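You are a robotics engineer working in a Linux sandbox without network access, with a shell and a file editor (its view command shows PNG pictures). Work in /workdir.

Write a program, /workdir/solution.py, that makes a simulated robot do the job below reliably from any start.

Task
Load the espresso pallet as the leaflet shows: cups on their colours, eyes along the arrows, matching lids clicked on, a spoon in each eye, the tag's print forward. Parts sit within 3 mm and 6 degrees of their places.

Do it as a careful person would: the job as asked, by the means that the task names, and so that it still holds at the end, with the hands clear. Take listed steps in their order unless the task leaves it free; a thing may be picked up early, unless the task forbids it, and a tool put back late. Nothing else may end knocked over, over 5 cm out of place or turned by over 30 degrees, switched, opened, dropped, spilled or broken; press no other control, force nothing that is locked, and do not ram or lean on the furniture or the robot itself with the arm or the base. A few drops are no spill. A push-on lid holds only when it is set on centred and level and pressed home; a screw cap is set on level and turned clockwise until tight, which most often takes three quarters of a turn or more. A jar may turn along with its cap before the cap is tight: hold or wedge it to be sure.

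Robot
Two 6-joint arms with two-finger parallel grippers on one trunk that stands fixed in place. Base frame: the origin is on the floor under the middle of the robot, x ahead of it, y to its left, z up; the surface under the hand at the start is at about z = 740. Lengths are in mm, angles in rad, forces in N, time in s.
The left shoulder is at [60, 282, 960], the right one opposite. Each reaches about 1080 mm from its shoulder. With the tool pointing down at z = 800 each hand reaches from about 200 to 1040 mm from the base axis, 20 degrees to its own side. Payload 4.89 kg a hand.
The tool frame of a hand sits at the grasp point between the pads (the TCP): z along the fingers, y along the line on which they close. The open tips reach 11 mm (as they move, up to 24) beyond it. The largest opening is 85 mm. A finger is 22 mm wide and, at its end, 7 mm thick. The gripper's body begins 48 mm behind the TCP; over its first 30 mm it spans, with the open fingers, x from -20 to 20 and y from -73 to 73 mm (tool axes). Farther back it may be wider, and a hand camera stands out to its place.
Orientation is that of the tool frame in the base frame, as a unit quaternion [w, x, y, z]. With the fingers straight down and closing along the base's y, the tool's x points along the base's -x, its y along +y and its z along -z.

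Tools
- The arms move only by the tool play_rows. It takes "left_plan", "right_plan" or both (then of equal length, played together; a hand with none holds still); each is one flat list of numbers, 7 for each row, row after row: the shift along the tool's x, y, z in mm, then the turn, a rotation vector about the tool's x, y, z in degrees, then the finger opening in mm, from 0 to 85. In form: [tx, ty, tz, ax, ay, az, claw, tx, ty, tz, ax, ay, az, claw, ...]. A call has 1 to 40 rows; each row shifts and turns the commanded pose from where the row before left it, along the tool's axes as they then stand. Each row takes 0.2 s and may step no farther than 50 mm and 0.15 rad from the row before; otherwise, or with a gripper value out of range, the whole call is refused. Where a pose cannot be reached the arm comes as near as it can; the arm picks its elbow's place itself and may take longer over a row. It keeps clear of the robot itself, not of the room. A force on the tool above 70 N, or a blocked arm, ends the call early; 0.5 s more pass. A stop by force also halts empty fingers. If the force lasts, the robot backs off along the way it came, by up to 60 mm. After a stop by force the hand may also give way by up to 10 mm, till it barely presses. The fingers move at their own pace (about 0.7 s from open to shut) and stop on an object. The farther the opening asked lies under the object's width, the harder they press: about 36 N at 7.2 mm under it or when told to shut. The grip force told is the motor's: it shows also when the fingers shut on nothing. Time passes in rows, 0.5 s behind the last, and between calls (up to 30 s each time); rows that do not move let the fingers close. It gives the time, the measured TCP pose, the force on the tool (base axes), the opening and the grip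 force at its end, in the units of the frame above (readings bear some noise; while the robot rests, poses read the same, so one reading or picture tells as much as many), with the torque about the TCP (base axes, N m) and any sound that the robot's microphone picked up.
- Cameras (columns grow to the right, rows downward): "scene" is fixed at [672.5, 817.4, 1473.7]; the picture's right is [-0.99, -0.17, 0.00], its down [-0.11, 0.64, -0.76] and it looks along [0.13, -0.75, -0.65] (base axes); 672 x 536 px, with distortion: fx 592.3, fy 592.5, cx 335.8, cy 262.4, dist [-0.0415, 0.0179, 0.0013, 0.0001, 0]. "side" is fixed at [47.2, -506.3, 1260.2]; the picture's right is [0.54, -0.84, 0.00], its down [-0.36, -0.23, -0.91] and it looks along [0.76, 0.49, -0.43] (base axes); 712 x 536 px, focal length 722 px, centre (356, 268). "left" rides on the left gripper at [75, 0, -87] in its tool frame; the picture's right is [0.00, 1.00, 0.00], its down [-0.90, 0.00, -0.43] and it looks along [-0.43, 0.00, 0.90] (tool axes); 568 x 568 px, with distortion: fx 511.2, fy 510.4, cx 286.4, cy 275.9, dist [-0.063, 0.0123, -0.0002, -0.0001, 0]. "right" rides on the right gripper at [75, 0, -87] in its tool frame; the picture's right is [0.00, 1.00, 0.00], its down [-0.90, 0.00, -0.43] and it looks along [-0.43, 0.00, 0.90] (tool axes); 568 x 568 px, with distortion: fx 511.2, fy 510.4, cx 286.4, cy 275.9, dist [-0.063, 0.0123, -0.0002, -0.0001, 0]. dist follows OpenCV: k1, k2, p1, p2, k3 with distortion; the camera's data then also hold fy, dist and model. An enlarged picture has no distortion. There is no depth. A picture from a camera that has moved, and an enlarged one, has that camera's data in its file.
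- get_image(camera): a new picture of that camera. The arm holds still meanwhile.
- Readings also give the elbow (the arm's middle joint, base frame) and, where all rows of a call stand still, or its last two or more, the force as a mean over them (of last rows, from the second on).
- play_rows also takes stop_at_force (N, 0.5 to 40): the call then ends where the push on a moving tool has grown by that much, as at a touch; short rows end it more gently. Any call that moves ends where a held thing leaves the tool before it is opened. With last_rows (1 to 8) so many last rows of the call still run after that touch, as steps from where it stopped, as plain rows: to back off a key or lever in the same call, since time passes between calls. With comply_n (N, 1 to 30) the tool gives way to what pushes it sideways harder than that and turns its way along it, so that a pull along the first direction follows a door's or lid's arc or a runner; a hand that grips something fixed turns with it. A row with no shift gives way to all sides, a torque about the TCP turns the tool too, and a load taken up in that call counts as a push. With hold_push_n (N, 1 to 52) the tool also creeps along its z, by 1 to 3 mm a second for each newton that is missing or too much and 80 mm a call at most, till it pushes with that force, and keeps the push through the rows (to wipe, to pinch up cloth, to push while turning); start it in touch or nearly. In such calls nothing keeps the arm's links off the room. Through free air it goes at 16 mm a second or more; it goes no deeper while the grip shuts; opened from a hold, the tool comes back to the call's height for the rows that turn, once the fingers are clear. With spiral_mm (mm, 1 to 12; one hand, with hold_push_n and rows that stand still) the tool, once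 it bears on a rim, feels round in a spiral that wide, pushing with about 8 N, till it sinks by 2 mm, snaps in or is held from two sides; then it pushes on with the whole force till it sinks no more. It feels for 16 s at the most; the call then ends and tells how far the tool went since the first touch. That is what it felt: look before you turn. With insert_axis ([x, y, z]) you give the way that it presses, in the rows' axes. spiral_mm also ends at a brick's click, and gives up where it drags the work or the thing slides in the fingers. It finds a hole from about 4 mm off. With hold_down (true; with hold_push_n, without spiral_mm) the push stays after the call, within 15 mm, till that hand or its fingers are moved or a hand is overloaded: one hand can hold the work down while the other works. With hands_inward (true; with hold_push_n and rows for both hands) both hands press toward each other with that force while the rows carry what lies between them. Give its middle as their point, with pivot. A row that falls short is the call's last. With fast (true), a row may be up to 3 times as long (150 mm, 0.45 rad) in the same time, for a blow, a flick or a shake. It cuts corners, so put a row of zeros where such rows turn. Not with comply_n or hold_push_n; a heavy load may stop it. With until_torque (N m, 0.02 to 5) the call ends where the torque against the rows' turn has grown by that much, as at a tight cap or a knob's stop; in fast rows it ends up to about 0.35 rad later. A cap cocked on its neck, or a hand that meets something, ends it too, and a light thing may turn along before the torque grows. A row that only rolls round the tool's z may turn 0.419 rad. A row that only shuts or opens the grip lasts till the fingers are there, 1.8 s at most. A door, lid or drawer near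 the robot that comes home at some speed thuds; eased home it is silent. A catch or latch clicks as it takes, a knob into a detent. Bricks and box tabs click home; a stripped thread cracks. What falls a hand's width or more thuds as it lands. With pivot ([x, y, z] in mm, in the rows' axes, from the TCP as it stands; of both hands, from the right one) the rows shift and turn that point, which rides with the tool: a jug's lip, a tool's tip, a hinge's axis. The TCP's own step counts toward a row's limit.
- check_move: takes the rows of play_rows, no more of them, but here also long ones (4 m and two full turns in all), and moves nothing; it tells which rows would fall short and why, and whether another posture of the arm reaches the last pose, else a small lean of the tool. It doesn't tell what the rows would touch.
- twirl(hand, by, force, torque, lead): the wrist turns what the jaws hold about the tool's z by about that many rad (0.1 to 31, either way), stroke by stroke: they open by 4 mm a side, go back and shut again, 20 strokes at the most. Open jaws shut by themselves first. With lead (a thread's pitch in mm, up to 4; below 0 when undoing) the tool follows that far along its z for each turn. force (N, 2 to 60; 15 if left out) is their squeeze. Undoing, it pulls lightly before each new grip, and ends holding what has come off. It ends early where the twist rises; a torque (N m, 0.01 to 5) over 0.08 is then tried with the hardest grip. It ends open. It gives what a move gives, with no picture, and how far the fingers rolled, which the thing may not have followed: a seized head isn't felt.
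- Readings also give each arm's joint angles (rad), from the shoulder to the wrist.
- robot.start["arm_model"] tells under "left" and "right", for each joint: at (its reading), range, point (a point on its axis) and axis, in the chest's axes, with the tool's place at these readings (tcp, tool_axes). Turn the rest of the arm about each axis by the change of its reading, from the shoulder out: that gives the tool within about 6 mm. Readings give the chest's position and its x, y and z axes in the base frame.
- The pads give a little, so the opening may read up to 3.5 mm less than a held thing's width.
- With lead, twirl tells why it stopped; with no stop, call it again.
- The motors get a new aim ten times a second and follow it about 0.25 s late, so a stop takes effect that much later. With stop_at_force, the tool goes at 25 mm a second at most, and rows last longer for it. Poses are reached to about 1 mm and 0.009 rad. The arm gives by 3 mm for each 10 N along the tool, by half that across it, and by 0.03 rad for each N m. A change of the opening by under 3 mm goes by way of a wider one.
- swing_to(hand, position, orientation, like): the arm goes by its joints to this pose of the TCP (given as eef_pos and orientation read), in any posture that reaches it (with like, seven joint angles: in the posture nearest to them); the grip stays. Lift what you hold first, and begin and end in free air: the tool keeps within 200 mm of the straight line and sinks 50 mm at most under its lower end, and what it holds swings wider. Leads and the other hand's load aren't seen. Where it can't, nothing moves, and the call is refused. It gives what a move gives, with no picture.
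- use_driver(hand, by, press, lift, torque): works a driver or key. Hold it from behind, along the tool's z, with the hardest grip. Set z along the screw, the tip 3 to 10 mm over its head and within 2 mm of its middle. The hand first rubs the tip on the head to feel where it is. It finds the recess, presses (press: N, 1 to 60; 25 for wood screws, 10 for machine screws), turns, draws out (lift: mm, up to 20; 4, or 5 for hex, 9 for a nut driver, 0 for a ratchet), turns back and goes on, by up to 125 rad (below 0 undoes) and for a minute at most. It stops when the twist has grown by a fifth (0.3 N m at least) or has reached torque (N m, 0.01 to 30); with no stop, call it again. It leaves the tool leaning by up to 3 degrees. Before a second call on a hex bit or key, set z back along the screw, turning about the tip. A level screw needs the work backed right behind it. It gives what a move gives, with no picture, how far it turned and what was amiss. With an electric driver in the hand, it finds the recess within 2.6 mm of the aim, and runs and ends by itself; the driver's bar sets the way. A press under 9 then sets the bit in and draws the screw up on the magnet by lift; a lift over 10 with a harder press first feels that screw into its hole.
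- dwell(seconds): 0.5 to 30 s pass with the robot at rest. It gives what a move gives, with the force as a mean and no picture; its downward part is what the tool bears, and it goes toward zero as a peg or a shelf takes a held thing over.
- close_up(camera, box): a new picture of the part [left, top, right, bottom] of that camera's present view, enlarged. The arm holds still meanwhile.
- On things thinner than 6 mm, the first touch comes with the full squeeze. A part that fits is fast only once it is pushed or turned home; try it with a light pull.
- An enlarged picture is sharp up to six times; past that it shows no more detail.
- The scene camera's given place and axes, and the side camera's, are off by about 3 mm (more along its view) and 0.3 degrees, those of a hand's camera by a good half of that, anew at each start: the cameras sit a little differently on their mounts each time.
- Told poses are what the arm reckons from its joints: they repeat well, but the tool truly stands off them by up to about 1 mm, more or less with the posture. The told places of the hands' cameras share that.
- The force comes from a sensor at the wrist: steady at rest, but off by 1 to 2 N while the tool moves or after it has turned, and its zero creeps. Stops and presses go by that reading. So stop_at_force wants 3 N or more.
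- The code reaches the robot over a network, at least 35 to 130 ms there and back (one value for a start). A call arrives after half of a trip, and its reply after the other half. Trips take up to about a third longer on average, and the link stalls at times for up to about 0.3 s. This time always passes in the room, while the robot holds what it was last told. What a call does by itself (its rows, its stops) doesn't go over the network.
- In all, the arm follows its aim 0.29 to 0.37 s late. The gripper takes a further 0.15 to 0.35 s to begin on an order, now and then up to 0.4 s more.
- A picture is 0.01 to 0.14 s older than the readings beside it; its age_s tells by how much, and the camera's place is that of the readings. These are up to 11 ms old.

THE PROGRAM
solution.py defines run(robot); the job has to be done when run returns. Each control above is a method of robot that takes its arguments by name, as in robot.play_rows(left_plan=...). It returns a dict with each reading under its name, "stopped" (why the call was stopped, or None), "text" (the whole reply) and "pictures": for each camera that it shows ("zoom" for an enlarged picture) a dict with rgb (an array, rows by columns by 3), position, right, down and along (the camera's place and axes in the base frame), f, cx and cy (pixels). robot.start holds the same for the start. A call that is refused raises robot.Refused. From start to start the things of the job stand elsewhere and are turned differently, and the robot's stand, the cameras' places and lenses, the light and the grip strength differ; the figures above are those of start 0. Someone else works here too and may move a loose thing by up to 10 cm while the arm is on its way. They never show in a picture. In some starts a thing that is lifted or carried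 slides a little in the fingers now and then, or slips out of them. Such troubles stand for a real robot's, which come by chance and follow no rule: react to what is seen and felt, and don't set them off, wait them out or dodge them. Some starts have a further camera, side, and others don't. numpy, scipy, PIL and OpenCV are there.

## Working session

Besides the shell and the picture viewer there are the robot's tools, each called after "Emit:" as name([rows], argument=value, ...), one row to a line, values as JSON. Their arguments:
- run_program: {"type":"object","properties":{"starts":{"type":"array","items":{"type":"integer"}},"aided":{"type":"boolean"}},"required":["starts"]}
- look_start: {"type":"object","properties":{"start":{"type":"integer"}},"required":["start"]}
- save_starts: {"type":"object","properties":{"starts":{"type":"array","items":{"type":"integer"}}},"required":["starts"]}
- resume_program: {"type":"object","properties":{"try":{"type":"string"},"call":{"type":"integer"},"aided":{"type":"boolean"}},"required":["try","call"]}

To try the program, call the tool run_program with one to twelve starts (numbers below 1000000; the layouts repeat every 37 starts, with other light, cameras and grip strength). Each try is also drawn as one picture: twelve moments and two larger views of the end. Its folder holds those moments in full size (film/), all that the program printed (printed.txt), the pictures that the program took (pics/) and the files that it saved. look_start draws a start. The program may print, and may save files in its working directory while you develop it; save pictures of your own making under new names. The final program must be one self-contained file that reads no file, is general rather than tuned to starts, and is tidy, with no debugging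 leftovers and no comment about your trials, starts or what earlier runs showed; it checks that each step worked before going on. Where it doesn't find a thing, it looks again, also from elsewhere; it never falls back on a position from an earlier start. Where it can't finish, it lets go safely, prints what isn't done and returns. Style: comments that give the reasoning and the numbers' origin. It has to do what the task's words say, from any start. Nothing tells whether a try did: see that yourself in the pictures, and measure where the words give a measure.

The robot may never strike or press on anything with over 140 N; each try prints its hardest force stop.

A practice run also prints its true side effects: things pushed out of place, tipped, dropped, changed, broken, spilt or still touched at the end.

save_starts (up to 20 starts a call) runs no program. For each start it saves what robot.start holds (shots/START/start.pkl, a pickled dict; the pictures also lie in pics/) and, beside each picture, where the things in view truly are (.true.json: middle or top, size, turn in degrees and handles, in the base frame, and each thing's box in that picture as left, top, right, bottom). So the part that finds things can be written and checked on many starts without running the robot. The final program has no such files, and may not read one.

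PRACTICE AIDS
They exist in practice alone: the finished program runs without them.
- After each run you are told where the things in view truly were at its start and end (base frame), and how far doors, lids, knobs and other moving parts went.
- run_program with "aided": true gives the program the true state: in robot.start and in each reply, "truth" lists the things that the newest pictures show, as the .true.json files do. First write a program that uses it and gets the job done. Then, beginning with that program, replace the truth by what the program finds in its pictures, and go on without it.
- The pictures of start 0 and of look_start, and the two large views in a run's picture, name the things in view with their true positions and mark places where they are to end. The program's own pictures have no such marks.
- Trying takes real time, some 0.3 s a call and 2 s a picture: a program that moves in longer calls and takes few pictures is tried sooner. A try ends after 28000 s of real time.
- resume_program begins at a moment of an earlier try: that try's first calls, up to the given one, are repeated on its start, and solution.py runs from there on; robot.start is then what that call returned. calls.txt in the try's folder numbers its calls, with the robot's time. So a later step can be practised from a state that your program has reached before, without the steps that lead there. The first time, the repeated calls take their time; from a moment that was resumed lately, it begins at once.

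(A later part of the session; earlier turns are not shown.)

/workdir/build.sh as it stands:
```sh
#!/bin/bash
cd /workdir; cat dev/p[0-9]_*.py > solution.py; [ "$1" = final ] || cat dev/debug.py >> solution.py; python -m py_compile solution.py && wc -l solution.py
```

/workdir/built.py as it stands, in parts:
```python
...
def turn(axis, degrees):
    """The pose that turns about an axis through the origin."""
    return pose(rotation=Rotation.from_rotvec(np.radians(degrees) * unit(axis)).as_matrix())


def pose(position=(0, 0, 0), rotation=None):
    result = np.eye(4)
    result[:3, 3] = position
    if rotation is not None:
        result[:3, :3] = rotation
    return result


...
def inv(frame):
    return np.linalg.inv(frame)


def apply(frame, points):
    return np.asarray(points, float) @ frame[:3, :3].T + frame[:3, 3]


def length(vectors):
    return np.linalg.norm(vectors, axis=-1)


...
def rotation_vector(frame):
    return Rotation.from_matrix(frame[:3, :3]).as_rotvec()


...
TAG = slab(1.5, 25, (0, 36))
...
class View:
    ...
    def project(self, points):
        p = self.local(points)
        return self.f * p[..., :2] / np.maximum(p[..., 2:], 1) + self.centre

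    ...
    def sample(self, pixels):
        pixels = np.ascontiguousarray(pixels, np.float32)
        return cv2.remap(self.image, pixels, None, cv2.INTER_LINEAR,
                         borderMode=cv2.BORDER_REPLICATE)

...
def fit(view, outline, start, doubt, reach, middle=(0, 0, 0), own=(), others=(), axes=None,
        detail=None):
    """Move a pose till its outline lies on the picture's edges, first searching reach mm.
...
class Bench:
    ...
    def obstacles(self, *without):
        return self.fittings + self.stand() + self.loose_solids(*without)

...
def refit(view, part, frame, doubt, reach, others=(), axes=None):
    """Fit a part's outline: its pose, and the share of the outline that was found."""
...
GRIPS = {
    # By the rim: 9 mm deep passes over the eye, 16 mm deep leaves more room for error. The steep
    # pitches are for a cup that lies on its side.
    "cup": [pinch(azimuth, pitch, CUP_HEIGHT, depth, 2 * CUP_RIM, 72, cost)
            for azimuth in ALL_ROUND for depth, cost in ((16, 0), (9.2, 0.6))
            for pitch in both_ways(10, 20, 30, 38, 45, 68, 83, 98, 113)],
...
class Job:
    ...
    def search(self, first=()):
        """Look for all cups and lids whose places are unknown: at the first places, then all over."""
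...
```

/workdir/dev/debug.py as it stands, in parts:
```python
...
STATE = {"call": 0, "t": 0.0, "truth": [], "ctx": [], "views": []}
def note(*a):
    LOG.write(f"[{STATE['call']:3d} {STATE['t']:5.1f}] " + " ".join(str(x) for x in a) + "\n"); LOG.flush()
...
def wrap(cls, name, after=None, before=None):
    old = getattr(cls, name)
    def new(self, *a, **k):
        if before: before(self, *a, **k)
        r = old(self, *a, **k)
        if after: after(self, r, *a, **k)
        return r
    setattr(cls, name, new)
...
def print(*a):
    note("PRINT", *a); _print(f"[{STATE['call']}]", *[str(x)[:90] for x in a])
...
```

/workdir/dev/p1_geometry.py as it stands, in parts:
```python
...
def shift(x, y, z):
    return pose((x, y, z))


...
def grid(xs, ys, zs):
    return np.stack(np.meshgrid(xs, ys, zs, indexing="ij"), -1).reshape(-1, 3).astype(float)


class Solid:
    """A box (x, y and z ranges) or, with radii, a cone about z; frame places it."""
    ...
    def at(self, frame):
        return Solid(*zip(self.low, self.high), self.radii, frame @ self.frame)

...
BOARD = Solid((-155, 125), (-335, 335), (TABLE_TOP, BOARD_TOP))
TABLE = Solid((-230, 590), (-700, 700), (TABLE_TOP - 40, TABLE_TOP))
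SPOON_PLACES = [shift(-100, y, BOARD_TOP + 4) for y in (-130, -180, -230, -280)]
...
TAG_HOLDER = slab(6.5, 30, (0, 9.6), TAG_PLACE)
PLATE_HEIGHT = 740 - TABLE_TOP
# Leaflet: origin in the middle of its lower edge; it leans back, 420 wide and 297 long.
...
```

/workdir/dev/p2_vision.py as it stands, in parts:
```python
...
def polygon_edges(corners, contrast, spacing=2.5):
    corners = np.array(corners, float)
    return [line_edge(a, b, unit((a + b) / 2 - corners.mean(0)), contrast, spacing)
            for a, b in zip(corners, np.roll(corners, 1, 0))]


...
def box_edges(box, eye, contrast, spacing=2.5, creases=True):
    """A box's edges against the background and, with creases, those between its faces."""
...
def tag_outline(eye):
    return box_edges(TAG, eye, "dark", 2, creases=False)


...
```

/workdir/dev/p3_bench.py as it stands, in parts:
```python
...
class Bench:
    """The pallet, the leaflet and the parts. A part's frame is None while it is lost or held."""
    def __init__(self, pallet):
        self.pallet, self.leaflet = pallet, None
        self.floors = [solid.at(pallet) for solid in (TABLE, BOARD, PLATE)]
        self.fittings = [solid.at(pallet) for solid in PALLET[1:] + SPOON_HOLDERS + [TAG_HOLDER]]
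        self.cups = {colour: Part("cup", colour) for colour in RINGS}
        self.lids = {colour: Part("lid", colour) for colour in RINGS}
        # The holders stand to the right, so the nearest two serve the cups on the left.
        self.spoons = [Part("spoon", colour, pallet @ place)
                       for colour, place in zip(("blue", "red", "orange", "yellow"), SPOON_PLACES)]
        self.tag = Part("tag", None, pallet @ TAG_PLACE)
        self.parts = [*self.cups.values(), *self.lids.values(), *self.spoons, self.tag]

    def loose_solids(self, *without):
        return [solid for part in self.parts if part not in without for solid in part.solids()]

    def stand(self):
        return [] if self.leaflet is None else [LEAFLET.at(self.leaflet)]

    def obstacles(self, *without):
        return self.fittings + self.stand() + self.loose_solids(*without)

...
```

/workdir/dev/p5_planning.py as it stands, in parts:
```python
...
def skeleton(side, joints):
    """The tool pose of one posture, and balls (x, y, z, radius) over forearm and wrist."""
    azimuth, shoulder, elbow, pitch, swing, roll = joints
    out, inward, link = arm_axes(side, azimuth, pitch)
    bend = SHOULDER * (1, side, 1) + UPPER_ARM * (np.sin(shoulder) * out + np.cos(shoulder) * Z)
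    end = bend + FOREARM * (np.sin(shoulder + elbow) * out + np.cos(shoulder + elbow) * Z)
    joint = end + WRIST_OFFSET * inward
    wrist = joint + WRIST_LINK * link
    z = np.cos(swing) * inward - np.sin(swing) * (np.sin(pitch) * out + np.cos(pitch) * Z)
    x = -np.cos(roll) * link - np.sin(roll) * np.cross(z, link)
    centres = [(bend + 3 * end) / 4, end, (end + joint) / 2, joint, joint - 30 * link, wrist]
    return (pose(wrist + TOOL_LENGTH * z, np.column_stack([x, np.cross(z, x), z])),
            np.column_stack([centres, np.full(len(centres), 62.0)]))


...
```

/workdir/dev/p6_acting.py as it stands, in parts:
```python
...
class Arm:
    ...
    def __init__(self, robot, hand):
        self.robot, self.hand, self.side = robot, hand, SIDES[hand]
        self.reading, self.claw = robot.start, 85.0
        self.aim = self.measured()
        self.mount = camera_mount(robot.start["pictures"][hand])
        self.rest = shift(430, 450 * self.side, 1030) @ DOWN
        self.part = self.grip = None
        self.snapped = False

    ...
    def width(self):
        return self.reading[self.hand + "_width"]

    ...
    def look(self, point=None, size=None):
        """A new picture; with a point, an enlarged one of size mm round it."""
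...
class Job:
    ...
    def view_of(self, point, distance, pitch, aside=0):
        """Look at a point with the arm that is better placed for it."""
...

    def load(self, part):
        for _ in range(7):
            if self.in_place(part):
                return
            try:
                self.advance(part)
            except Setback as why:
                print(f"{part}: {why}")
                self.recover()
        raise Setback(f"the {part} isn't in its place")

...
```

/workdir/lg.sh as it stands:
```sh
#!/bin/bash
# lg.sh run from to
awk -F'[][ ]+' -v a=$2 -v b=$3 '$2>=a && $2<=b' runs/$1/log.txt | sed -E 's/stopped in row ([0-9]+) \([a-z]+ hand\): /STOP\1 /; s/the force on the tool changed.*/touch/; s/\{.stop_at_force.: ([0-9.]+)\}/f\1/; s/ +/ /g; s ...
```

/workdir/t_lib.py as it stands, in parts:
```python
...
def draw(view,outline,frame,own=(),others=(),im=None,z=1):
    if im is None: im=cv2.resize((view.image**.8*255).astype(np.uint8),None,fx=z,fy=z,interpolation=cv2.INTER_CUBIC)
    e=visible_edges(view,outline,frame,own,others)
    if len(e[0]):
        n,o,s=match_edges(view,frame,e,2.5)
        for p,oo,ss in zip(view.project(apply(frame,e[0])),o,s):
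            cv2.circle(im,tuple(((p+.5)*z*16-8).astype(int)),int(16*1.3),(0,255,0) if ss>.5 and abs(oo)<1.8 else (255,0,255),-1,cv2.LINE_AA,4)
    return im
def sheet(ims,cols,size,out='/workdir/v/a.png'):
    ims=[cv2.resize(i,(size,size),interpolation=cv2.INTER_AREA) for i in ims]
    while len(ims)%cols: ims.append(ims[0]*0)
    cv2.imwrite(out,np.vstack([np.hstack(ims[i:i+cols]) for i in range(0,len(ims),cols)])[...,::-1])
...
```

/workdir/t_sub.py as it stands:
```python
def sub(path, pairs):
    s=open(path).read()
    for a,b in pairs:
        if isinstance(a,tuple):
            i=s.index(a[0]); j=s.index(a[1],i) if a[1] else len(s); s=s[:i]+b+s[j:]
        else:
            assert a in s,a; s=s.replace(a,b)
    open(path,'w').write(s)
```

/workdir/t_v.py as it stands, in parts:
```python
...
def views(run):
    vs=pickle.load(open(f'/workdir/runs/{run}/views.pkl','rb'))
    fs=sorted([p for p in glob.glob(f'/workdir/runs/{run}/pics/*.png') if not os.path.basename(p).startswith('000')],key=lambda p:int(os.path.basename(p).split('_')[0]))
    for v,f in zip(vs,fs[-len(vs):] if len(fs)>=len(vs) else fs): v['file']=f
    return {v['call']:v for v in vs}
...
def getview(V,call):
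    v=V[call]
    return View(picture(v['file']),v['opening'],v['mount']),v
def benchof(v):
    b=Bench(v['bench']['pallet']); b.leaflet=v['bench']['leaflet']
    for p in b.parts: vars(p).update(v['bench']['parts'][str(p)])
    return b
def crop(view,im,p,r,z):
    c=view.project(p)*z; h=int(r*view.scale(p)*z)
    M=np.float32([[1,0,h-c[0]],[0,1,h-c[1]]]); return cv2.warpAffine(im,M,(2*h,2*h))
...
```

```bash
cd /workdir; cat > t_slide.py <<'E'
import re,sys,glob,numpy as np
for f in sorted(glob.glob(f'runs/{sys.argv[1]}/log.txt')):
    n=0; out=[]
    for l in open(f):
        m=re.search(r'\[ *(\d+) .*hold (.*) moved \[(.*?)\] \[(.*?)\] share (\S+) \| err \[(.*?)\] yaw (\S+) trueT (\d+)',l)
        if m:
            n+=1; mv,ro,er=(np.array(m.group(k).split(),float) for k in (3,4,6))
            if np.abs(mv).max()>1.5 or np.abs(ro).max()>3 or np.abs(er).max()>2.2 or int(m.group(8))>2: out.append(f"  {m.group(1)} {m.group(2)} mv {mv} rot {ro} sh {m.group(5)} err {er} yaw {m.group(7)} T{m.group(8)}")
    print(f,n); print('\n'.join(out[:9]))
E
python t_slide.py '010_*'
```

```text
runs/010_start37/log.txt 43
  43 orange cup mv [-0.7 -0.1  1.1] rot [ -85.3    0.6 -107.1] sh 0.82 err [ 3.9 15.   0.5] yaw 118.6 T1
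  45 orange cup mv [-0.3  0.  -0.3] rot [ 86.2  -0.9 107.7] sh 0.81 err [-2.3  1.1 -0. ] yaw -19.0 T0
  47 orange cup mv [-0.1 -0.1  0.8] rot [ -84.8    0.8 -106.9] sh 0.88 err [ 4.2 14.2  0.2] yaw 117.3 T1
  49 orange cup mv [ 0.1  0.1 -0.8] rot [ 85.8  -0.7 108.1] sh 0.79 err [-3.1  1.7  0.4] yaw -21.1 T0
  52 orange cup mv [-0.1 -0.1  0.9] rot [-68.2   0.6 -85.7] sh 0.80 err [ 5.8 10.7  0.1] yaw 88.4 T1
  54 orange cup mv [ 0.1  0.1 -0.8] rot [67.3 -0.7 84.5] sh 0.79 err [-2.1  1.4  0.4] yaw -19.1 T0
  56 orange cup mv [-0.  -0.1  0.7] rot [ -84.3    0.7 -106. ] sh 0.84 err [ 3.7 14.5 -0.6] yaw 116.2 T1
  58 orange cup mv [ 0.1  0.1 -0.7] rot [ 84.1  -0.6 105.6] sh 0.80 err [-2.8  1.8  0.2] yaw -19.1 T0
  61 orange cup mv [ 0.  -0.1  0.7] rot [-72.    0.7 -90.3] sh 0.85 err [ 5.8 11.6 -0.1] yaw 96.2 T1
runs/010_start38/log.txt 20
  146 yellow lid mv [ 0.6 -0.1 -1.8] rot [-2.5 -0.6  0. ] sh 0.95 err [0.1 0.5 1. ] yaw -122.2 T3
  263 tag mv [ 0.1 -0.1 -0.7] rot [ 0.2 -5.8  0.1] sh 1.00 err [-0.8 -0.3  0.2] yaw 0.4 T1
  265 tag mv [-0.   0.1 -0.1] rot [ 0.2 -0.3  0.1] sh 1.00 err [-1.  -0.4  0.5] yaw -0.1 T5
runs/010_start40/log.txt 0

runs/010_start42/log.txt 0

runs/010_start44/log.txt 19
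  56 blue lid mv [-0.2 -0.4 -0.1] rot [-0.3  0.1  0. ] sh 0.95 err [ 2.4 -1.3 -0.2] yaw -80.2 T0
  74 orange lid mv [ 0.1 -0.3 -0.5] rot [ 1.8 -0.5  0.3] sh 0.95 err [ 0.4 -2.7 -0.2] yaw 37.2 T2
  181 red spoon mv [ 1.  -0.4  0.1] rot [ 0.   0.2 -0. ] sh 0.87 err [ 2.4 -0.9 -0.8] yaw -0.0 T1
  202 orange spoon mv [0.2 0.2 0.1] rot [ 0.2 -0.6  0. ] sh 0.89 err [-0.5 -2.3 -0.2] yaw -0.3 T1
  241 tag mv [1.6 0.2 0.7] rot [ 0.   8.3 -0. ] sh 0.66 err [-1.5 -0.4  1.1] yaw -0.2 T0
  247 tag mv [ 2.  -0.1 -0.4] rot [0.1 7.1 0. ] sh 0.63 err [-3.4  0.4  1.1] yaw -0.2 T8
runs/010_start45/log.txt 21
  37 blue cup mv [ 0.1  0.3 -0.3] rot [1.  1.3 0.4] sh 0.81 err [-0.5 -0.3  0. ] yaw -0.6 T84
  82 orange cup mv [ 0.5  0.2 -0.7] rot [-1.3 -0.5 -6. ] sh 0.84 err [-0.5 -1.2  0.3] yaw 0.2 T1
runs/010_start48/log.txt 20

runs/010_start54/log.txt 16
  82 orange lid mv [-1.5  0.1  0.7] rot [-0.  -4.6  0. ] sh 0.80 err [0.6 1.  0.7] yaw -82.5 T0
  176 blue spoon mv [-0. -0.  0.] rot [ 0.   0.2 -0. ] sh 0.87 err [-0.1  0.1 -2.8] yaw 0.4 T0
  178 blue spoon mv [-0.1  0.1 -0. ] rot [ 0.2 -0.3  0. ] sh 0.80 err [ 0.2  0.2 -3.3] yaw -0.2 T0
  249 tag mv [-1.7  0.  -1.2] rot [ 0.1 -5.  -0.6] sh 0.91 err [-0.5 -0.3  0.3] yaw 0.0 T1
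  251 tag mv [0.8 0.2 1.1] rot [-0.4  6.1 -0.5] sh 0.93 err [-1.8  0.3 -0.7] yaw 0.6 T5
```

```bash
cd /workdir; export OMP_NUM_THREADS=1 OPENBLAS_NUM_THREADS=1; cat > t_i.py <<'E'
from t_v import *
ims=[]
for run,calls in (('010_start44',(233,239,241)),('010_start54',(243,249,251)),('010_start37',(255,261,279))):
  V=views(run)
  for c in calls:
    view,v=getview(V,c); b=benchof(v)
    f=view.tool@inv(v['held'][1][0]) if v['held'] else b.tag.frame
    im=draw(view,tag_outline,f,z=2)
    ims.append(crop(view,im,apply(f,(0,0,14)),42,2))
sheet(ims,3,500)
E
python t_i.py
```

```text
(no output)
```

View /workdir/v/a.png

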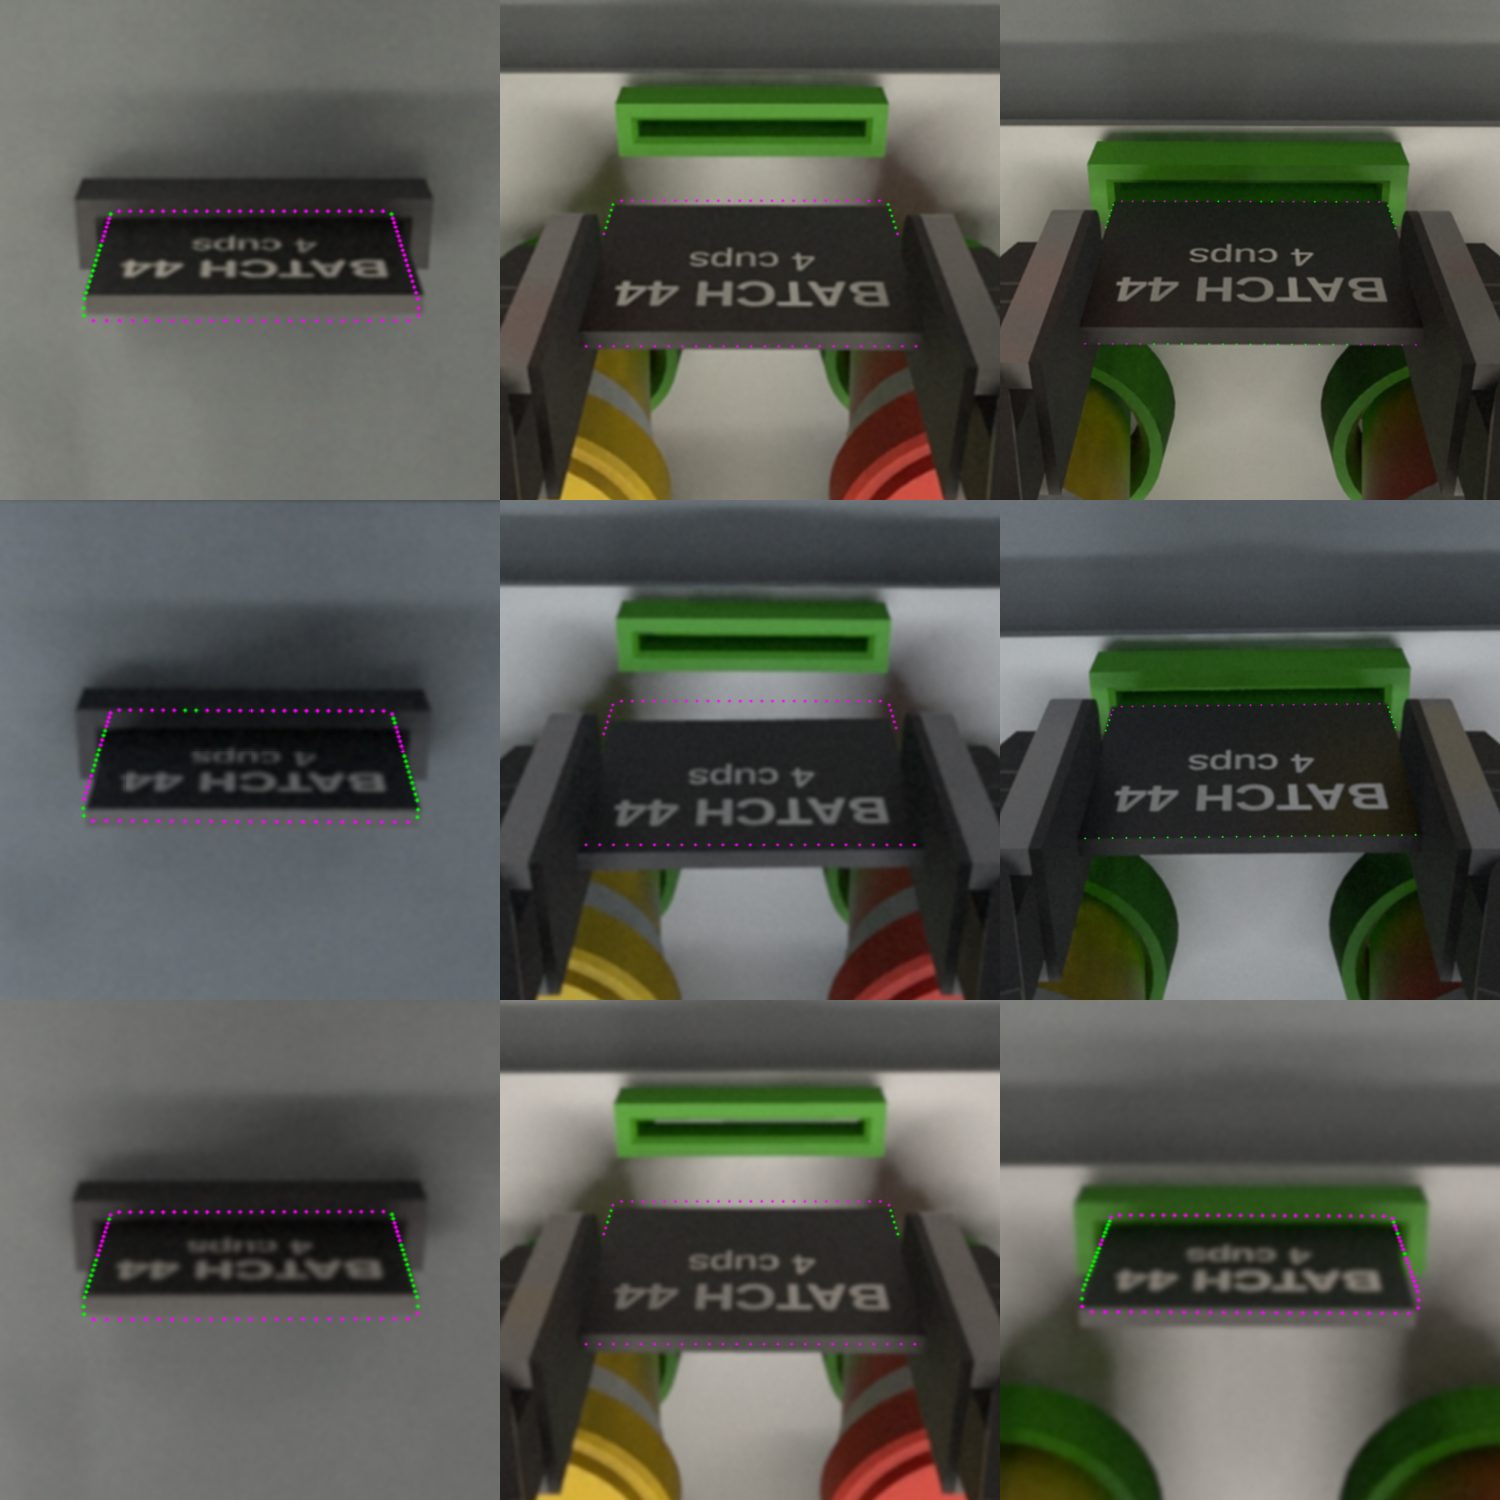

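```bash
cd /workdir; export OMP_NUM_THREADS=1 OPENBLAS_NUM_THREADS=1; cat > e1.py <<'E'
from t_sub import sub
sub('dev/p2_vision.py',[
('''    return box_edges(TAG, eye, "dark", 2, creases=False)
''','''    """The black face that the eye sees. The narrow faces catch the light and count as outside."""
    x = 1.5 * np.sign(eye[0])
    return polygon_edges([(x, -25, 0), (x, 25, 0), (x, 25, 36), (x, -25, 36)], "dark", 2)
''')])
E
python e1.py; cat > t_i.py <<'E'
from t_v import *
ims=[]
for r in (37,38,44,45,48,54):
  V=views(f'010_start{r}')
  for c in sorted(V):
    v=V[c]
    if not v['bench']: continue
    b=benchof(v)
    held=v['held'] and v['held'][0]=='tag'
    if not held and (c<max(V)-26 or v['held'] or b.tag.frame is None): continue
    view,v=getview(V,c)
    ts=[t for t in v['truth'] if t['name']=='batch tag']
    if not ts or length(np.array(ts[0]['centre'])-view.eye)>230: continue
    t=ts[0]
    if held:
        g=GRIPS['tag'][0].tool
        f,sh=refit(view,b.tag,view.tool@inv(g),[1.5,.3,1.5,.7,2,1],3.5,axes=view.tool)
        ff=inv(view.tool)@f@g; extra=f"inhand {apply(inv(view.tool)@f,(0,0,18))-apply(inv(g),(0,0,18))} {np.degrees(rotation_vector(ff))}"
    else:
        f,sh=refit(view,b.tag,b.tag.frame,[1.5,1.5,.5,1,3,2],3,b.obstacles(b.tag)); extra=''
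    print(r,c,'held' if held else '    ','err',apply(f,(0,0,18))-t['centre'],'z',f[:3,2]*57.3,'T',t['tilt'],round(sh,2),extra,t['size'])
    if r in (44,54,37):
        im=draw(view,tag_outline,f,z=2,others=() if held else b.obstacles(b.tag))
        ims.append(crop(view,im,apply(f,(0,0,14)),36,2))
sheet(ims[:12],4,380)
E
python t_i.py
```

```text
37 255      err [ 0.1  0.1 -0.1] z [ 0.3  0.  57.3] T 0 0.86  [50.0, 3.0, 36.0]
37 261 held err [0.2 0.5 0.8] z [-0.7 -0.2 57.3] T 1 0.97 inhand [-0.1  0.1 -1.9] [-0.3 -0.7 -0. ] [50.0, 3.0, 36.0]
37 263 held err [ 0.6  0.2 -2.8] z [10.3 -0.9 56.4] T 5 0.95 inhand [-0.9  0.1  1.4] [-0.8  5.1 -0.5] [50.0, 3.0, 36.0]
37 270 held err [0.4 0.1 0.9] z [-1.4  0.3 57.3] T 1 1.0 inhand [-0.1  0.2 -1.9] [-0.4 -0.6 -0.1] [50.0, 3.0, 36.0]
37 279      err [0.7 0.6 0.1] z [ 4.3  0.2 57.1] T 5 0.94  [50.0, 3.0, 36.0]
38 257      err [-0.2  0.   0.1] z [ 2.3  0.6 57.3] T 0 0.88  [50.0, 3.0, 36.0]
38 263 held err [ 0.1 -0.2  1. ] z [-1.1  0.  57.3] T 1 0.98 inhand [-0.8 -0.1 -1.5] [ 0.2 -1.2  0.1] [50.0, 3.0, 36.0]
38 265 held err [-1.8 -0.4 -0. ] z [12.8  0.3 55.8] T 5 0.84 inhand [ 0.8  0.  -0.2] [0.3 7.4 0.2] [50.0, 3.0, 36.0]
38 274      err [-1.2  0.2 -0.2] z [-2.1 -0.9 57.3] T 5 0.61  [50.0, 3.0, 36.0]
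44 233      err [-0.4  0.2  0.2] z [ 3.1  0.4 57.2] T 0 0.92  [50.0, 3.0, 36.0]
44 239 held err [ 0.1 -0.3  1.4] z [-1.2 -0.2 57.3] T 0 0.98 inhand [ 0.   0.1 -1.1] [-0.2 -1.3  0.1] [50.0, 3.0, 36.0]
44 241 held err [-1.2 -0.5  0.3] z [ 7.6  0.2 56.8] T 0 0.82 inhand [1.4 0.1 0.3] [0.  6.7 0.2] [50.0, 3.0, 36.0]
44 247 held err [0.2 0.4 1.9] z [-8.6 -0.  56.7] T 8 1.0 inhand [ 0.   0.1 -1.2] [-0.1 -1.3  0.1] [50.0, 3.0, 36.0]
44 256      err [-16.5  -0.5  10.1] z [ 1.4  0.2 57.3] T 69 0.2  [50.0, 3.0, 36.0]
45 292      err [-1.4  0.   0.2] z [ 3.1  0.3 57.2] T 0 0.96  [50.0, 3.0, 36.0]
45 298 held err [-0.1 -0.2  0.7] z [-1.3  0.1 57.3] T 1 0.99 inhand [-0.3  0.1 -0.9] [ 0.1 -1.2 -0. ] [50.0, 3.0, 36.0]
45 300 held err [-0.8  0.1  1.4] z [-0.3  0.2 57.3] T 1 1.0 inhand [-0.2  0.1 -1.1] [ 0.  -1.4 -0.1] [50.0, 3.0, 36.0]
45 307      err [-1.4  0.6  0.1] z [ 2.3 -0.2 57.3] T 0 0.94  [50.0, 3.0, 36.0]
48 252      err [-1.4  0.6 -0.1] z [ 2.5  0.5 57.2] T 0 0.92  [50.0, 3.0, 36.0]
48 258 held err [-0.6  0.3  1.3] z [-1.3 -0.1 57.3] T 1 0.95 inhand [-0.3  0.1 -0.6] [-0.  -1.2 -0.3] [50.0, 3.0, 36.0]
48 260 held err [-0.2  0.8  1.1] z [-0.3  0.2 57.3] T 0 1.0 inhand [-0.4  0.2 -0.6] [-0.1 -1.2 -0.4] [50.0, 3.0, 36.0]
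48 266 held err [-0.6  0.7  0.5] z [-0.3  0.  57.3] T 0 1.0 inhand [-0.3  0.2 -0.7] [-0.1 -1.3 -0.3] [50.0, 3.0, 36.0]
48 275      err [-1.2  0.6 -0.1] z [ 1.6 -0.  57.3] T 0 0.98  [50.0, 3.0, 36.0]
54 243      err [-0.6  0.2 -0. ] z [ 2.2  0.5 57.3] T 0 0.88  [50.0, 3.0, 36.0]
54 249 held err [-0.9 -0.2 -0.7] z [-8.1  0.1 56.7] T 1 0.63 inhand [-1.2  0.1 -0.2] [-0.  -8.3 -0.6] [50.0, 3.0, 36.0]
54 251 held err [-1.1 -0.1 -4.1] z [ 3.  -0.2 57.2] T 5 0.67 inhand [-1.9 -0.1  3.2] [ 0.2 -2.  -0.8] [50.0, 3.0, 36.0]
54 260      err [-1.   0.1  0.1] z [ 3.4  0.2 57.2] T 0 0.91  [50.0, 3.0, 36.0]
```

```bash
cd /workdir; export OMP_NUM_THREADS=1 OPENBLAS_NUM_THREADS=1; cat > t_i.py <<'E'
from t_v import *
data=[]
for r,cs,fs in ((37,(261,270),(255,)),(38,(263,),(257,)),(44,(239,247),(233,)),(45,(298,300),(292,307)),(48,(258,260,266),(252,275)),(54,(),(243,))):
    V=views(f'010_start{r}')
    for c in cs+fs:
        view,v=getview(V,c); data.append((c in cs,view,benchof(v)))
g=GRIPS['tag'][0].tool
for x,w,lo,hi in ((1.5,25,0,36),(1.7,25,0,36),(1.5,25.15,0,36),(1.5,25,.8,36),(1.5,25,0,35.3),(1.5,25,0,36.7),(1.7,25.1,0,36),(1.2,25.1,0,36),(1.2,25.,0,36)):
    o=lambda e:polygon_edges([(-x,-w,lo),(-x,w,lo),(-x,w,hi),(-x,-w,hi)],'dark',2)
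    A=[];B=[]
    for held,view,b in data:
        if held:
            f,sh,_=fit(view,o,view.tool@inv(g),[1.5,.3,1.5,.7,2,1],2,(0,0,18),axes=view.tool)
            A.append([*(apply(inv(view.tool)@f,(0,0,18))-apply(inv(g),(0,0,18)))[[0,2]],np.degrees(rotation_vector(inv(view.tool)@f@g))[1],sh*10])
        else:
            f,sh,_=fit(view,o,b.tag.frame,[1.5,1.5,.5,1,3,2],2,(0,0,18),others=b.obstacles(b.tag)); B.append([f[0,2]*57.3,sh*10])
    print((x,w,lo,hi),np.mean(A,0),np.std(A,0),np.mean(B,0),np.std(B,0))
E
python t_i.py
```

```text
(1.5, 25, 0, 36) [-0.2 -1.1 -1.2  9.9] [0.2 0.5 0.2 0.2] [2.2 9.2] [0.9 0.5]
(1.7, 25, 0, 36) [-0.4 -1.2 -1.2  9.9] [0.2 0.5 0.2 0.2] [2.2 9.2] [0.9 0.5]
(1.5, 25.15, 0, 36) [-0.7 -0.5 -0.9  9.9] [0.2 0.5 0.2 0.2] [0.7 9.1] [1.1 0.4]
(1.5, 25, 0.8, 36) [-0.4 -0.5 -0.2  9.9] [0.2 0.5 0.3 0.2] [2.1 9.2] [0.9 0.5]
(1.5, 25, 0, 35.3) [-0.4 -1.3 -0.3  9.9] [0.2 0.5 0.3 0.2] [3.4 9.2] [0.6 0.3]
(1.5, 25, 0, 36.7) [-0.1 -1.  -2.   9.9] [0.2 0.5 0.2 0.2] [1.1 9.1] [1.  0.4]
(1.7, 25.1, 0, 36) [-0.7 -0.7 -1.   9.9] [0.2 0.5 0.2 0.2] [1.2 9.1] [1.1 0.4]
(1.2, 25.1, 0, 36) [-0.3 -0.7 -1.   9.9] [0.2 0.5 0.2 0.2] [1.1 9. ] [1.1 0.4]
(1.2, 25.0, 0, 36) [ 0.1 -1.1 -1.2  9.9] [0.2 0.5 0.2 0.2] [2.1 9.2] [0.9 0.4]
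```

```bash
cd /workdir; export OMP_NUM_THREADS=1 OPENBLAS_NUM_THREADS=1; cat > e1.py <<'E'
from t_sub import sub
sub('dev/p2_vision.py',[
('''    """The black face that the eye sees. The narrow faces catch the light and count as outside."""
    x = 1.5 * np.sign(eye[0])
    return polygon_edges([(x, -25, 0), (x, 25, 0), (x, 25, 36), (x, -25, 36)], "dark", 2)
''','''    """The black face that the eye sees. The narrow faces catch the light and count as outside."""
    corners = grid([1.5 * np.sign(eye[0])], [-25.15, 25.15], [0.7, 36])
    return polygon_edges(corners[[0, 1, 3, 2]], "dark", 2)
''')])
sub('dev/p1_geometry.py',[
('''PLATE_HEIGHT = 740''','''# The bench stands in a corner: wall and door frame to its right, shelves over its back.
ROOM = [Solid((-1500, 590), (-900, -665), (-800, 1500)), Solid((215, 590), (-700, 700), (605, 1500))]
PLATE_HEIGHT = 740'''),
('TABLE = Solid((-230, 590)','TABLE = Solid((-220, 560)')])
sub('dev/p3_bench.py',[
('''        self.cups = {''','''        self.room = [solid.at(pallet) for solid in ROOM]
        self.cups = {'''),
('''        return self.fittings + self.stand() + self.loose_solids(*without)''','''        return self.fittings + self.room + self.stand() + self.loose_solids(*without)''')])
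sub('dev/p5_planning.py',[
('centres = [(bend + 3 * end) / 4,','centres = [bend, (bend + 3 * end) / 4,')])
sub('dev/p6_acting.py',[
('shift(430, 450 * self.side, 1030)','shift(350, 290 * self.side, 1040)')])
E
python e1.py
cat > mk.py <<'E'
# mk.py RUN CALL script : solution.py that resumes with the state of RUN at CALL and runs test(job)
import sys,pickle,glob,base64,json,os,subprocess
run,call,script=sys.argv[1],int(sys.argv[2]),sys.argv[3]
subprocess.run(['./build.sh'])
vs=pickle.load(open(f'runs/{run}/views.pkl','rb'))
mounts={v['hand']:v['mount'] for v in vs}
if os.path.exists(f'runs/{run}/states.pkl'):
    b=[s for s in pickle.load(open(f'runs/{run}/states.pkl','rb')) if s['call']<=call][-1]
    mounts=b['mounts']
else: b=[v for v in vs if v['call']>=call and v['bench']][0]['bench']
lens={h:json.load(open(f'runs/{run}/pics/000_{h}.json')) for h in ('left','right')}
def plain(o):
    import numpy as np
    if isinstance(o,np.ndarray): return {'__a':o.tolist()}
    if isinstance(o,np.generic): return o.item()
    if isinstance(o,dict): return {k:plain(v) for k,v in o.items()}
    return o
blob=json.dumps(plain(dict(mounts=mounts,bench=b,lens=lens)))
open('solution.py','a').write(f'''
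import json
SAVED = json.loads({blob!r}, object_hook=lambda d: np.array(d["__a"]) if "__a" in d else d)
def resumed(robot):
    robot.start = dict(robot.start, pictures={{h: dict(l, rgb=np.zeros((568, 568, 3), np.uint8)) for h, l in SAVED["lens"].items()}})
    job = Job(robot)
    for h, arm in job.arms.items():
        arm.mount = SAVED["mounts"][h]; arm.claw = min(arm.width(), 85)
    job.bench = b = Bench(SAVED["bench"]["pallet"]); b.leaflet = SAVED["bench"]["leaflet"]
    for p in b.parts: vars(p).update(SAVED["bench"]["parts"][str(p)])
    test(job)
_run = resumed
'''+open(script).read())
E
python - <<'E'
from t_sub import sub
sub('dev/debug.py',[('''def load(self, part):
    try:
''','''STATES = []
def snapshot(job):
    b = job.bench
    STATES.append(dict(call=STATE["call"], mounts={h: a.mount for h, a in job.arms.items()}, pallet=b.pallet, leaflet=b.leaflet, parts={str(p): dict(vars(p)) for p in b.parts}))
    pickle.dump(STATES, open("states.pkl", "wb"))
wrap(Job, "recover", lambda s, r, *a: snapshot(s))
def load(self, part):
    snapshot(self); note("LOAD", part)
    try:
''')])
E
cat > s1.py <<'E'
def test(job):
    b = job.bench
    b.spoons[2].frame = None
    p = np.array([756, -81, 750.])
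    for d, pitch, aside in ((330, 0, 0), (220, 5, 0), (200, 25, 40), (160, 25, -40)):
        job.view_of(p, d, pitch, aside)
        arm = [a for a in job.arms.values() if length((a.aim - a.rest)[:3, 3]) > 30][0]
        arm.look(p, 110)
E
python mk.py 010_start54 222 s1.py; grep -n "" runs/010_start54/calls.txt | sed -n 219,224p; ./lg.sh 010_start54 218 224 | grep -v -E "isn't|searched"
```

```text
1792 solution.py
219:219 403.7 s play_rows
220:220 406.2 s play_rows
221:221 407.4 s play_rows
222:222 410.2 s play_rows
223:223 410.2 s get_image
224:224 411.2 s play_rows
[218 402.4] r 1 c0.0 -> [713.7 -165.4 826.2] Tq [-5. 11. -2.] w 4.8 F [0.8 0.3 0. ] 
[219 403.7] r 3 c0.0 -> [713.8 -165.3 879.7] Tq [5. 1. -1.] w 4.8 F [0.2 -0.3 -0.9] 
[220 406.2] r 12 c0.0 -> [838.9 -62.9 931.6] Tq [-5. 6. -3.] w 0.0 F [0.5 0.5 -0.5] STOP10 the held thing left the tool; the commanded pose is now the
[220 406.2] PRINT orange spoon: STOP10 the held thing left the tool; the commanded pose is now the measured one
[221 407.4] r 1 c20.0 -> [839.3 -64.1 932. ] Tq [-1. 4. -2.] w 20.0 F [0.3 0.1 -0.3] 
[221 407.4] PLAN yellow spoon right final [779.8 -18. 791. ] h-0.7 T0.0 lean 0/0 cost 0.0
[222 410.2] r 10 c20.0 -> [714.4 -215.9 879.9] Tq [-4. 0. -1.] w 20.0 F [0. 0.3 -0.4] 
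[223 410.2] track yellow spoon True [715. -215.3 752. ] h0.2 T0.3 share 0.88 | err [0.1 -0.5 0. ] yaw 0.2 trueT 0 misfit 
[224 411.2] r 1 c20.0 -> [715.6 -216.4 864.7] Tq [-7. -1. 0.] w 20.0 F [-0.1 0.5 0.1] 
```

Emit:
resume_program(try="010_start54", call=221, aided=true)

```text
start 54: the program crashed; ended at 419 s after 10 calls; force stops 0; side effects: none; picture: runs/011_start54/film.png
truly, at the start (base frame, mm): espresso cup middle [701.0, 471.0, 771.0], turned 166.0 degrees; tasting spoon middle [715.0, -65.0, 787.0], turned -90.0 degrees; espresso cup middle [830.0, 294.0, 779.0], turned -155.0 degrees; tasting spoon middle [715.0, -115.0, 787.0], turned -90.0 degrees; espresso cup middle [1059.0, 355.0, 771.0], turned 136.0 degrees; tasting spoon middle [715.0, -165.0, 787.0], turned -90.0 degrees; espresso cup middle [928.0, 267.0, 779.0], turned 5.0 degrees; tasting spoon middle [715.0, -215.0, 787.0], turned -90.0 degrees; batch tag middle [700.0, 285.0, 766.0], turned -90.0 degrees; espresso lid middle [834.0, -187.0, 755.0], turned -107.0 degrees; espresso lid middle [1069.0, -236.0, 747.0], turned 82.0 degrees; espresso lid middle [890.0, -100.0, 755.0], turned -90.0 degrees; espresso lid middle [644.0, 98.0, 752.0], turned 75.0 degrees; espresso pallet middle [815.0, 65.0, 765.0], turned -90.0 degrees; cup set board middle [800.0, 65.0, 768.0], turned -90.0 degrees
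truly, at the end (base frame, mm): espresso cup middle [871.0, 119.0, 799.0], turned 91.0 degrees; tasting spoon middle [870.0, 148.0, 809.0], turned 89.0 degrees; espresso cup middle [870.0, 11.0, 799.0], turned -91.0 degrees; tasting spoon middle [781.0, 147.0, 809.0], turned 89.0 degrees; espresso cup middle [781.0, 119.0, 799.0], turned 90.0 degrees; tasting spoon middle [756.0, -81.0, 750.0], turned -137.0 degrees; espresso cup middle [781.0, 13.0, 799.0], turned -90.0 degrees; tasting spoon middle [715.0, -215.0, 787.0], turned -90.0 degrees; batch tag middle [700.0, 285.0, 766.0], turned -90.0 degrees; espresso lid middle [871.0, 110.0, 829.0], turned -105.0 degrees; espresso lid middle [870.0, 19.0, 829.0], turned 112.0 degrees; espresso lid middle [781.0, 110.0, 829.0], turned -90.0 degrees; espresso lid middle [781.0, 21.0, 829.0], turned 59.0 degrees; espresso pallet middle [815.0, 65.0, 765.0], turned -90.0 degrees; cup set board middle [800.0, 65.0, 768.0], turned -90.0 degrees; cup pallet leaflet middle [1121.0, 64.0, 873.0], turned -97.0 degrees
calls 10 t 418.4 cpu 1
Traceback (most recent call last):
  File "solution.py", line 1788, in run
    _run(Spy(robot))
    ~~~~^^^^^^^^^^^^
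  File "solution.py", line 1803, in resumed
    test(job)
    ~~~~^^^^^
  File "solution.py", line 1810, in test
    job.view_of(p, d, pitch, aside)
    ~~~~~~~~~~~^^^^^^^^^^^^^^^^^^^^
  File "solution.py", line 1374, in view_of
    raise Setback("the place can't be looked at")
<run_path>.Setback: the place can't be looked at
```

```bash
cd /workdir; export OMP_NUM_THREADS=1 OPENBLAS_NUM_THREADS=1; cat > t_i.py <<'E'
from t_v import *
V=views('011_start54'); ims=[]
for c in sorted(V):
    view,v=getview(V,c); ims.append((view.image*255).astype(np.uint8))
sheet(ims,3,520)
E
python t_i.py
```

```text
(no output)
```

View /workdir/v/a.png

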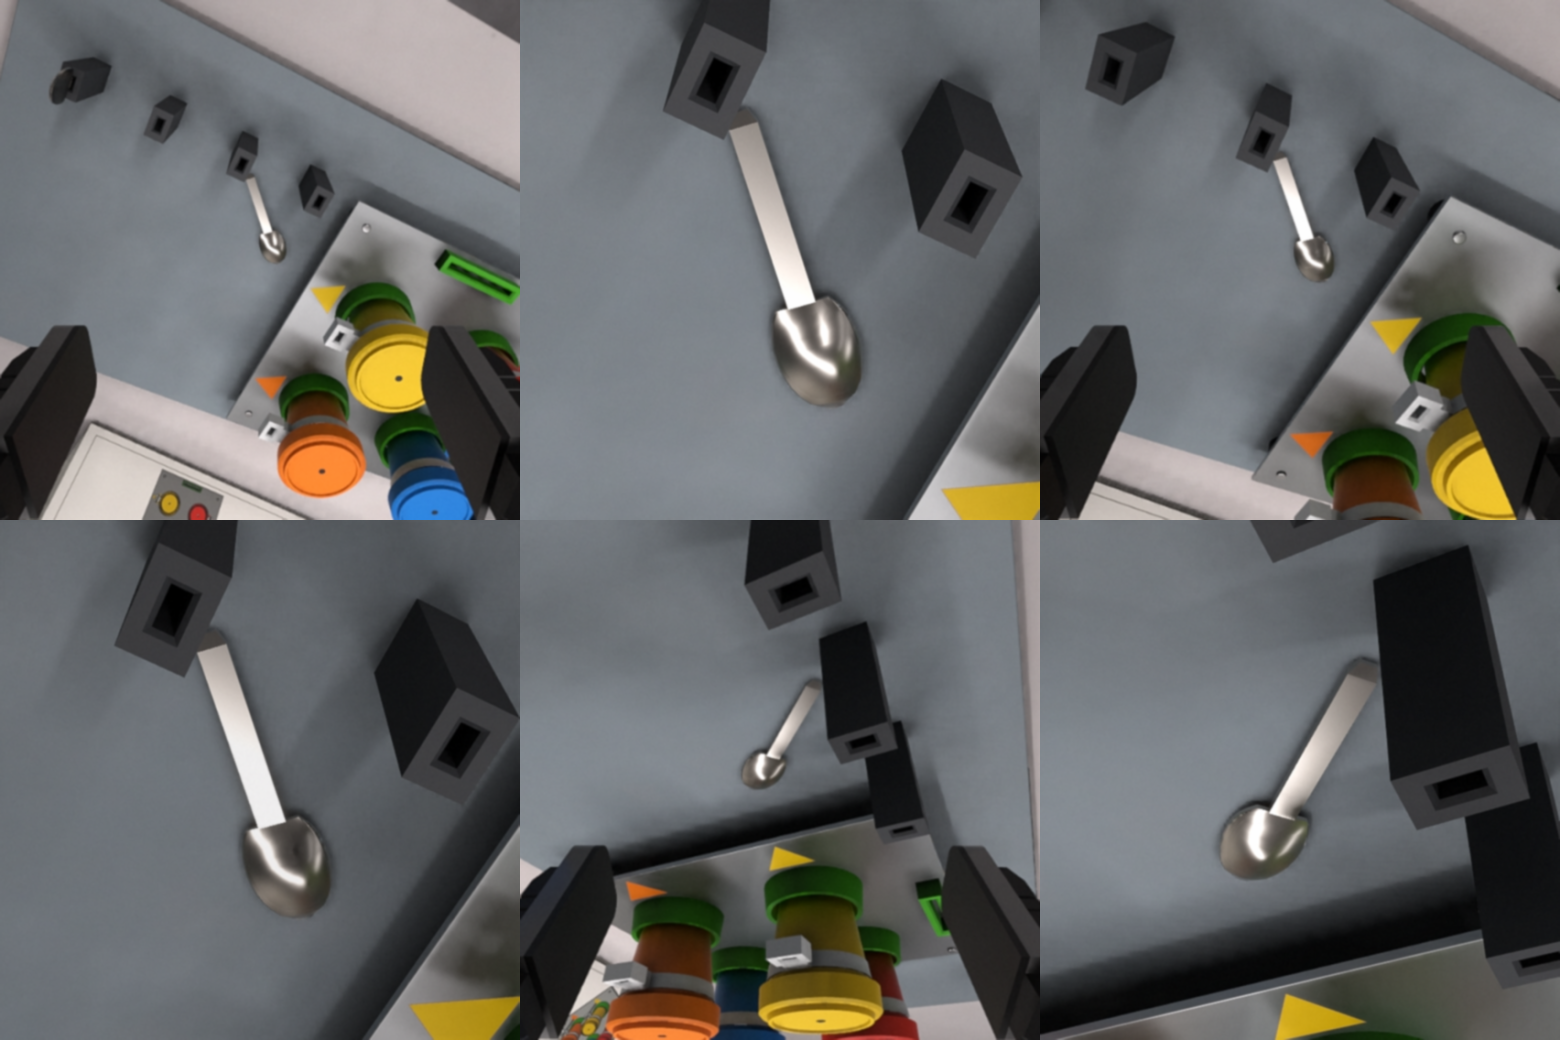

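```bash
cd /workdir; export OMP_NUM_THREADS=1 OPENBLAS_NUM_THREADS=1; cat > t_i.py <<'E'
from t_v import *
V=views('011_start54'); ims=[]
cs=[c for c in sorted(V) if V[c]['zoom']]
for c in cs:
    view,v=getview(V,c)
    t=min([t for t in v['truth'] if t['name']=='tasting spoon'],key=lambda t:t['centre'][2]); print(t)
    f=pose(t['centre'])@turn(Z,43)
    xs=np.arange(-40,40,.08); ys=np.arange(-14,14,.08)
    P=apply(f,grid(xs,ys,[0.5])); px=view.project(P).reshape(len(xs),len(ys),2)
    im=np.ascontiguousarray((view.sample(px)*255).astype(np.uint8))
    for k in range(-35,36,5): cv2.line(im,(0,int((k+40)/.08)),(20 if k%35 else 350,int((k+40)/.08)),(255,0,0))
    for k in (-9.5,-3,0,3,9.5): cv2.line(im,(int((k+14)/.08),0),(int((k+14)/.08),1000),(0,200,0))
    ims.append(im)
cv2.imwrite('v/a.png',np.hstack(ims)[...,::-1])
E
python t_i.py
```

```text
{'name': 'tasting spoon', 'centre': [756.0, -81.0, 750.0], 'size': [5.0, 19.0, 70.0], 'yaw': -137.0, 'tilt': 88, 'foot_top_z': [746.0, 753.0]}
{'name': 'tasting spoon', 'centre': [756.0, -81.0, 750.0], 'size': [5.0, 19.0, 70.0], 'yaw': -137.0, 'tilt': 88, 'foot_top_z': [746.0, 753.0]}
{'name': 'tasting spoon', 'centre': [756.0, -81.0, 750.0], 'size': [5.0, 19.0, 70.0], 'yaw': -137.0, 'tilt': 88, 'foot_top_z': [746.0, 753.0]}
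```

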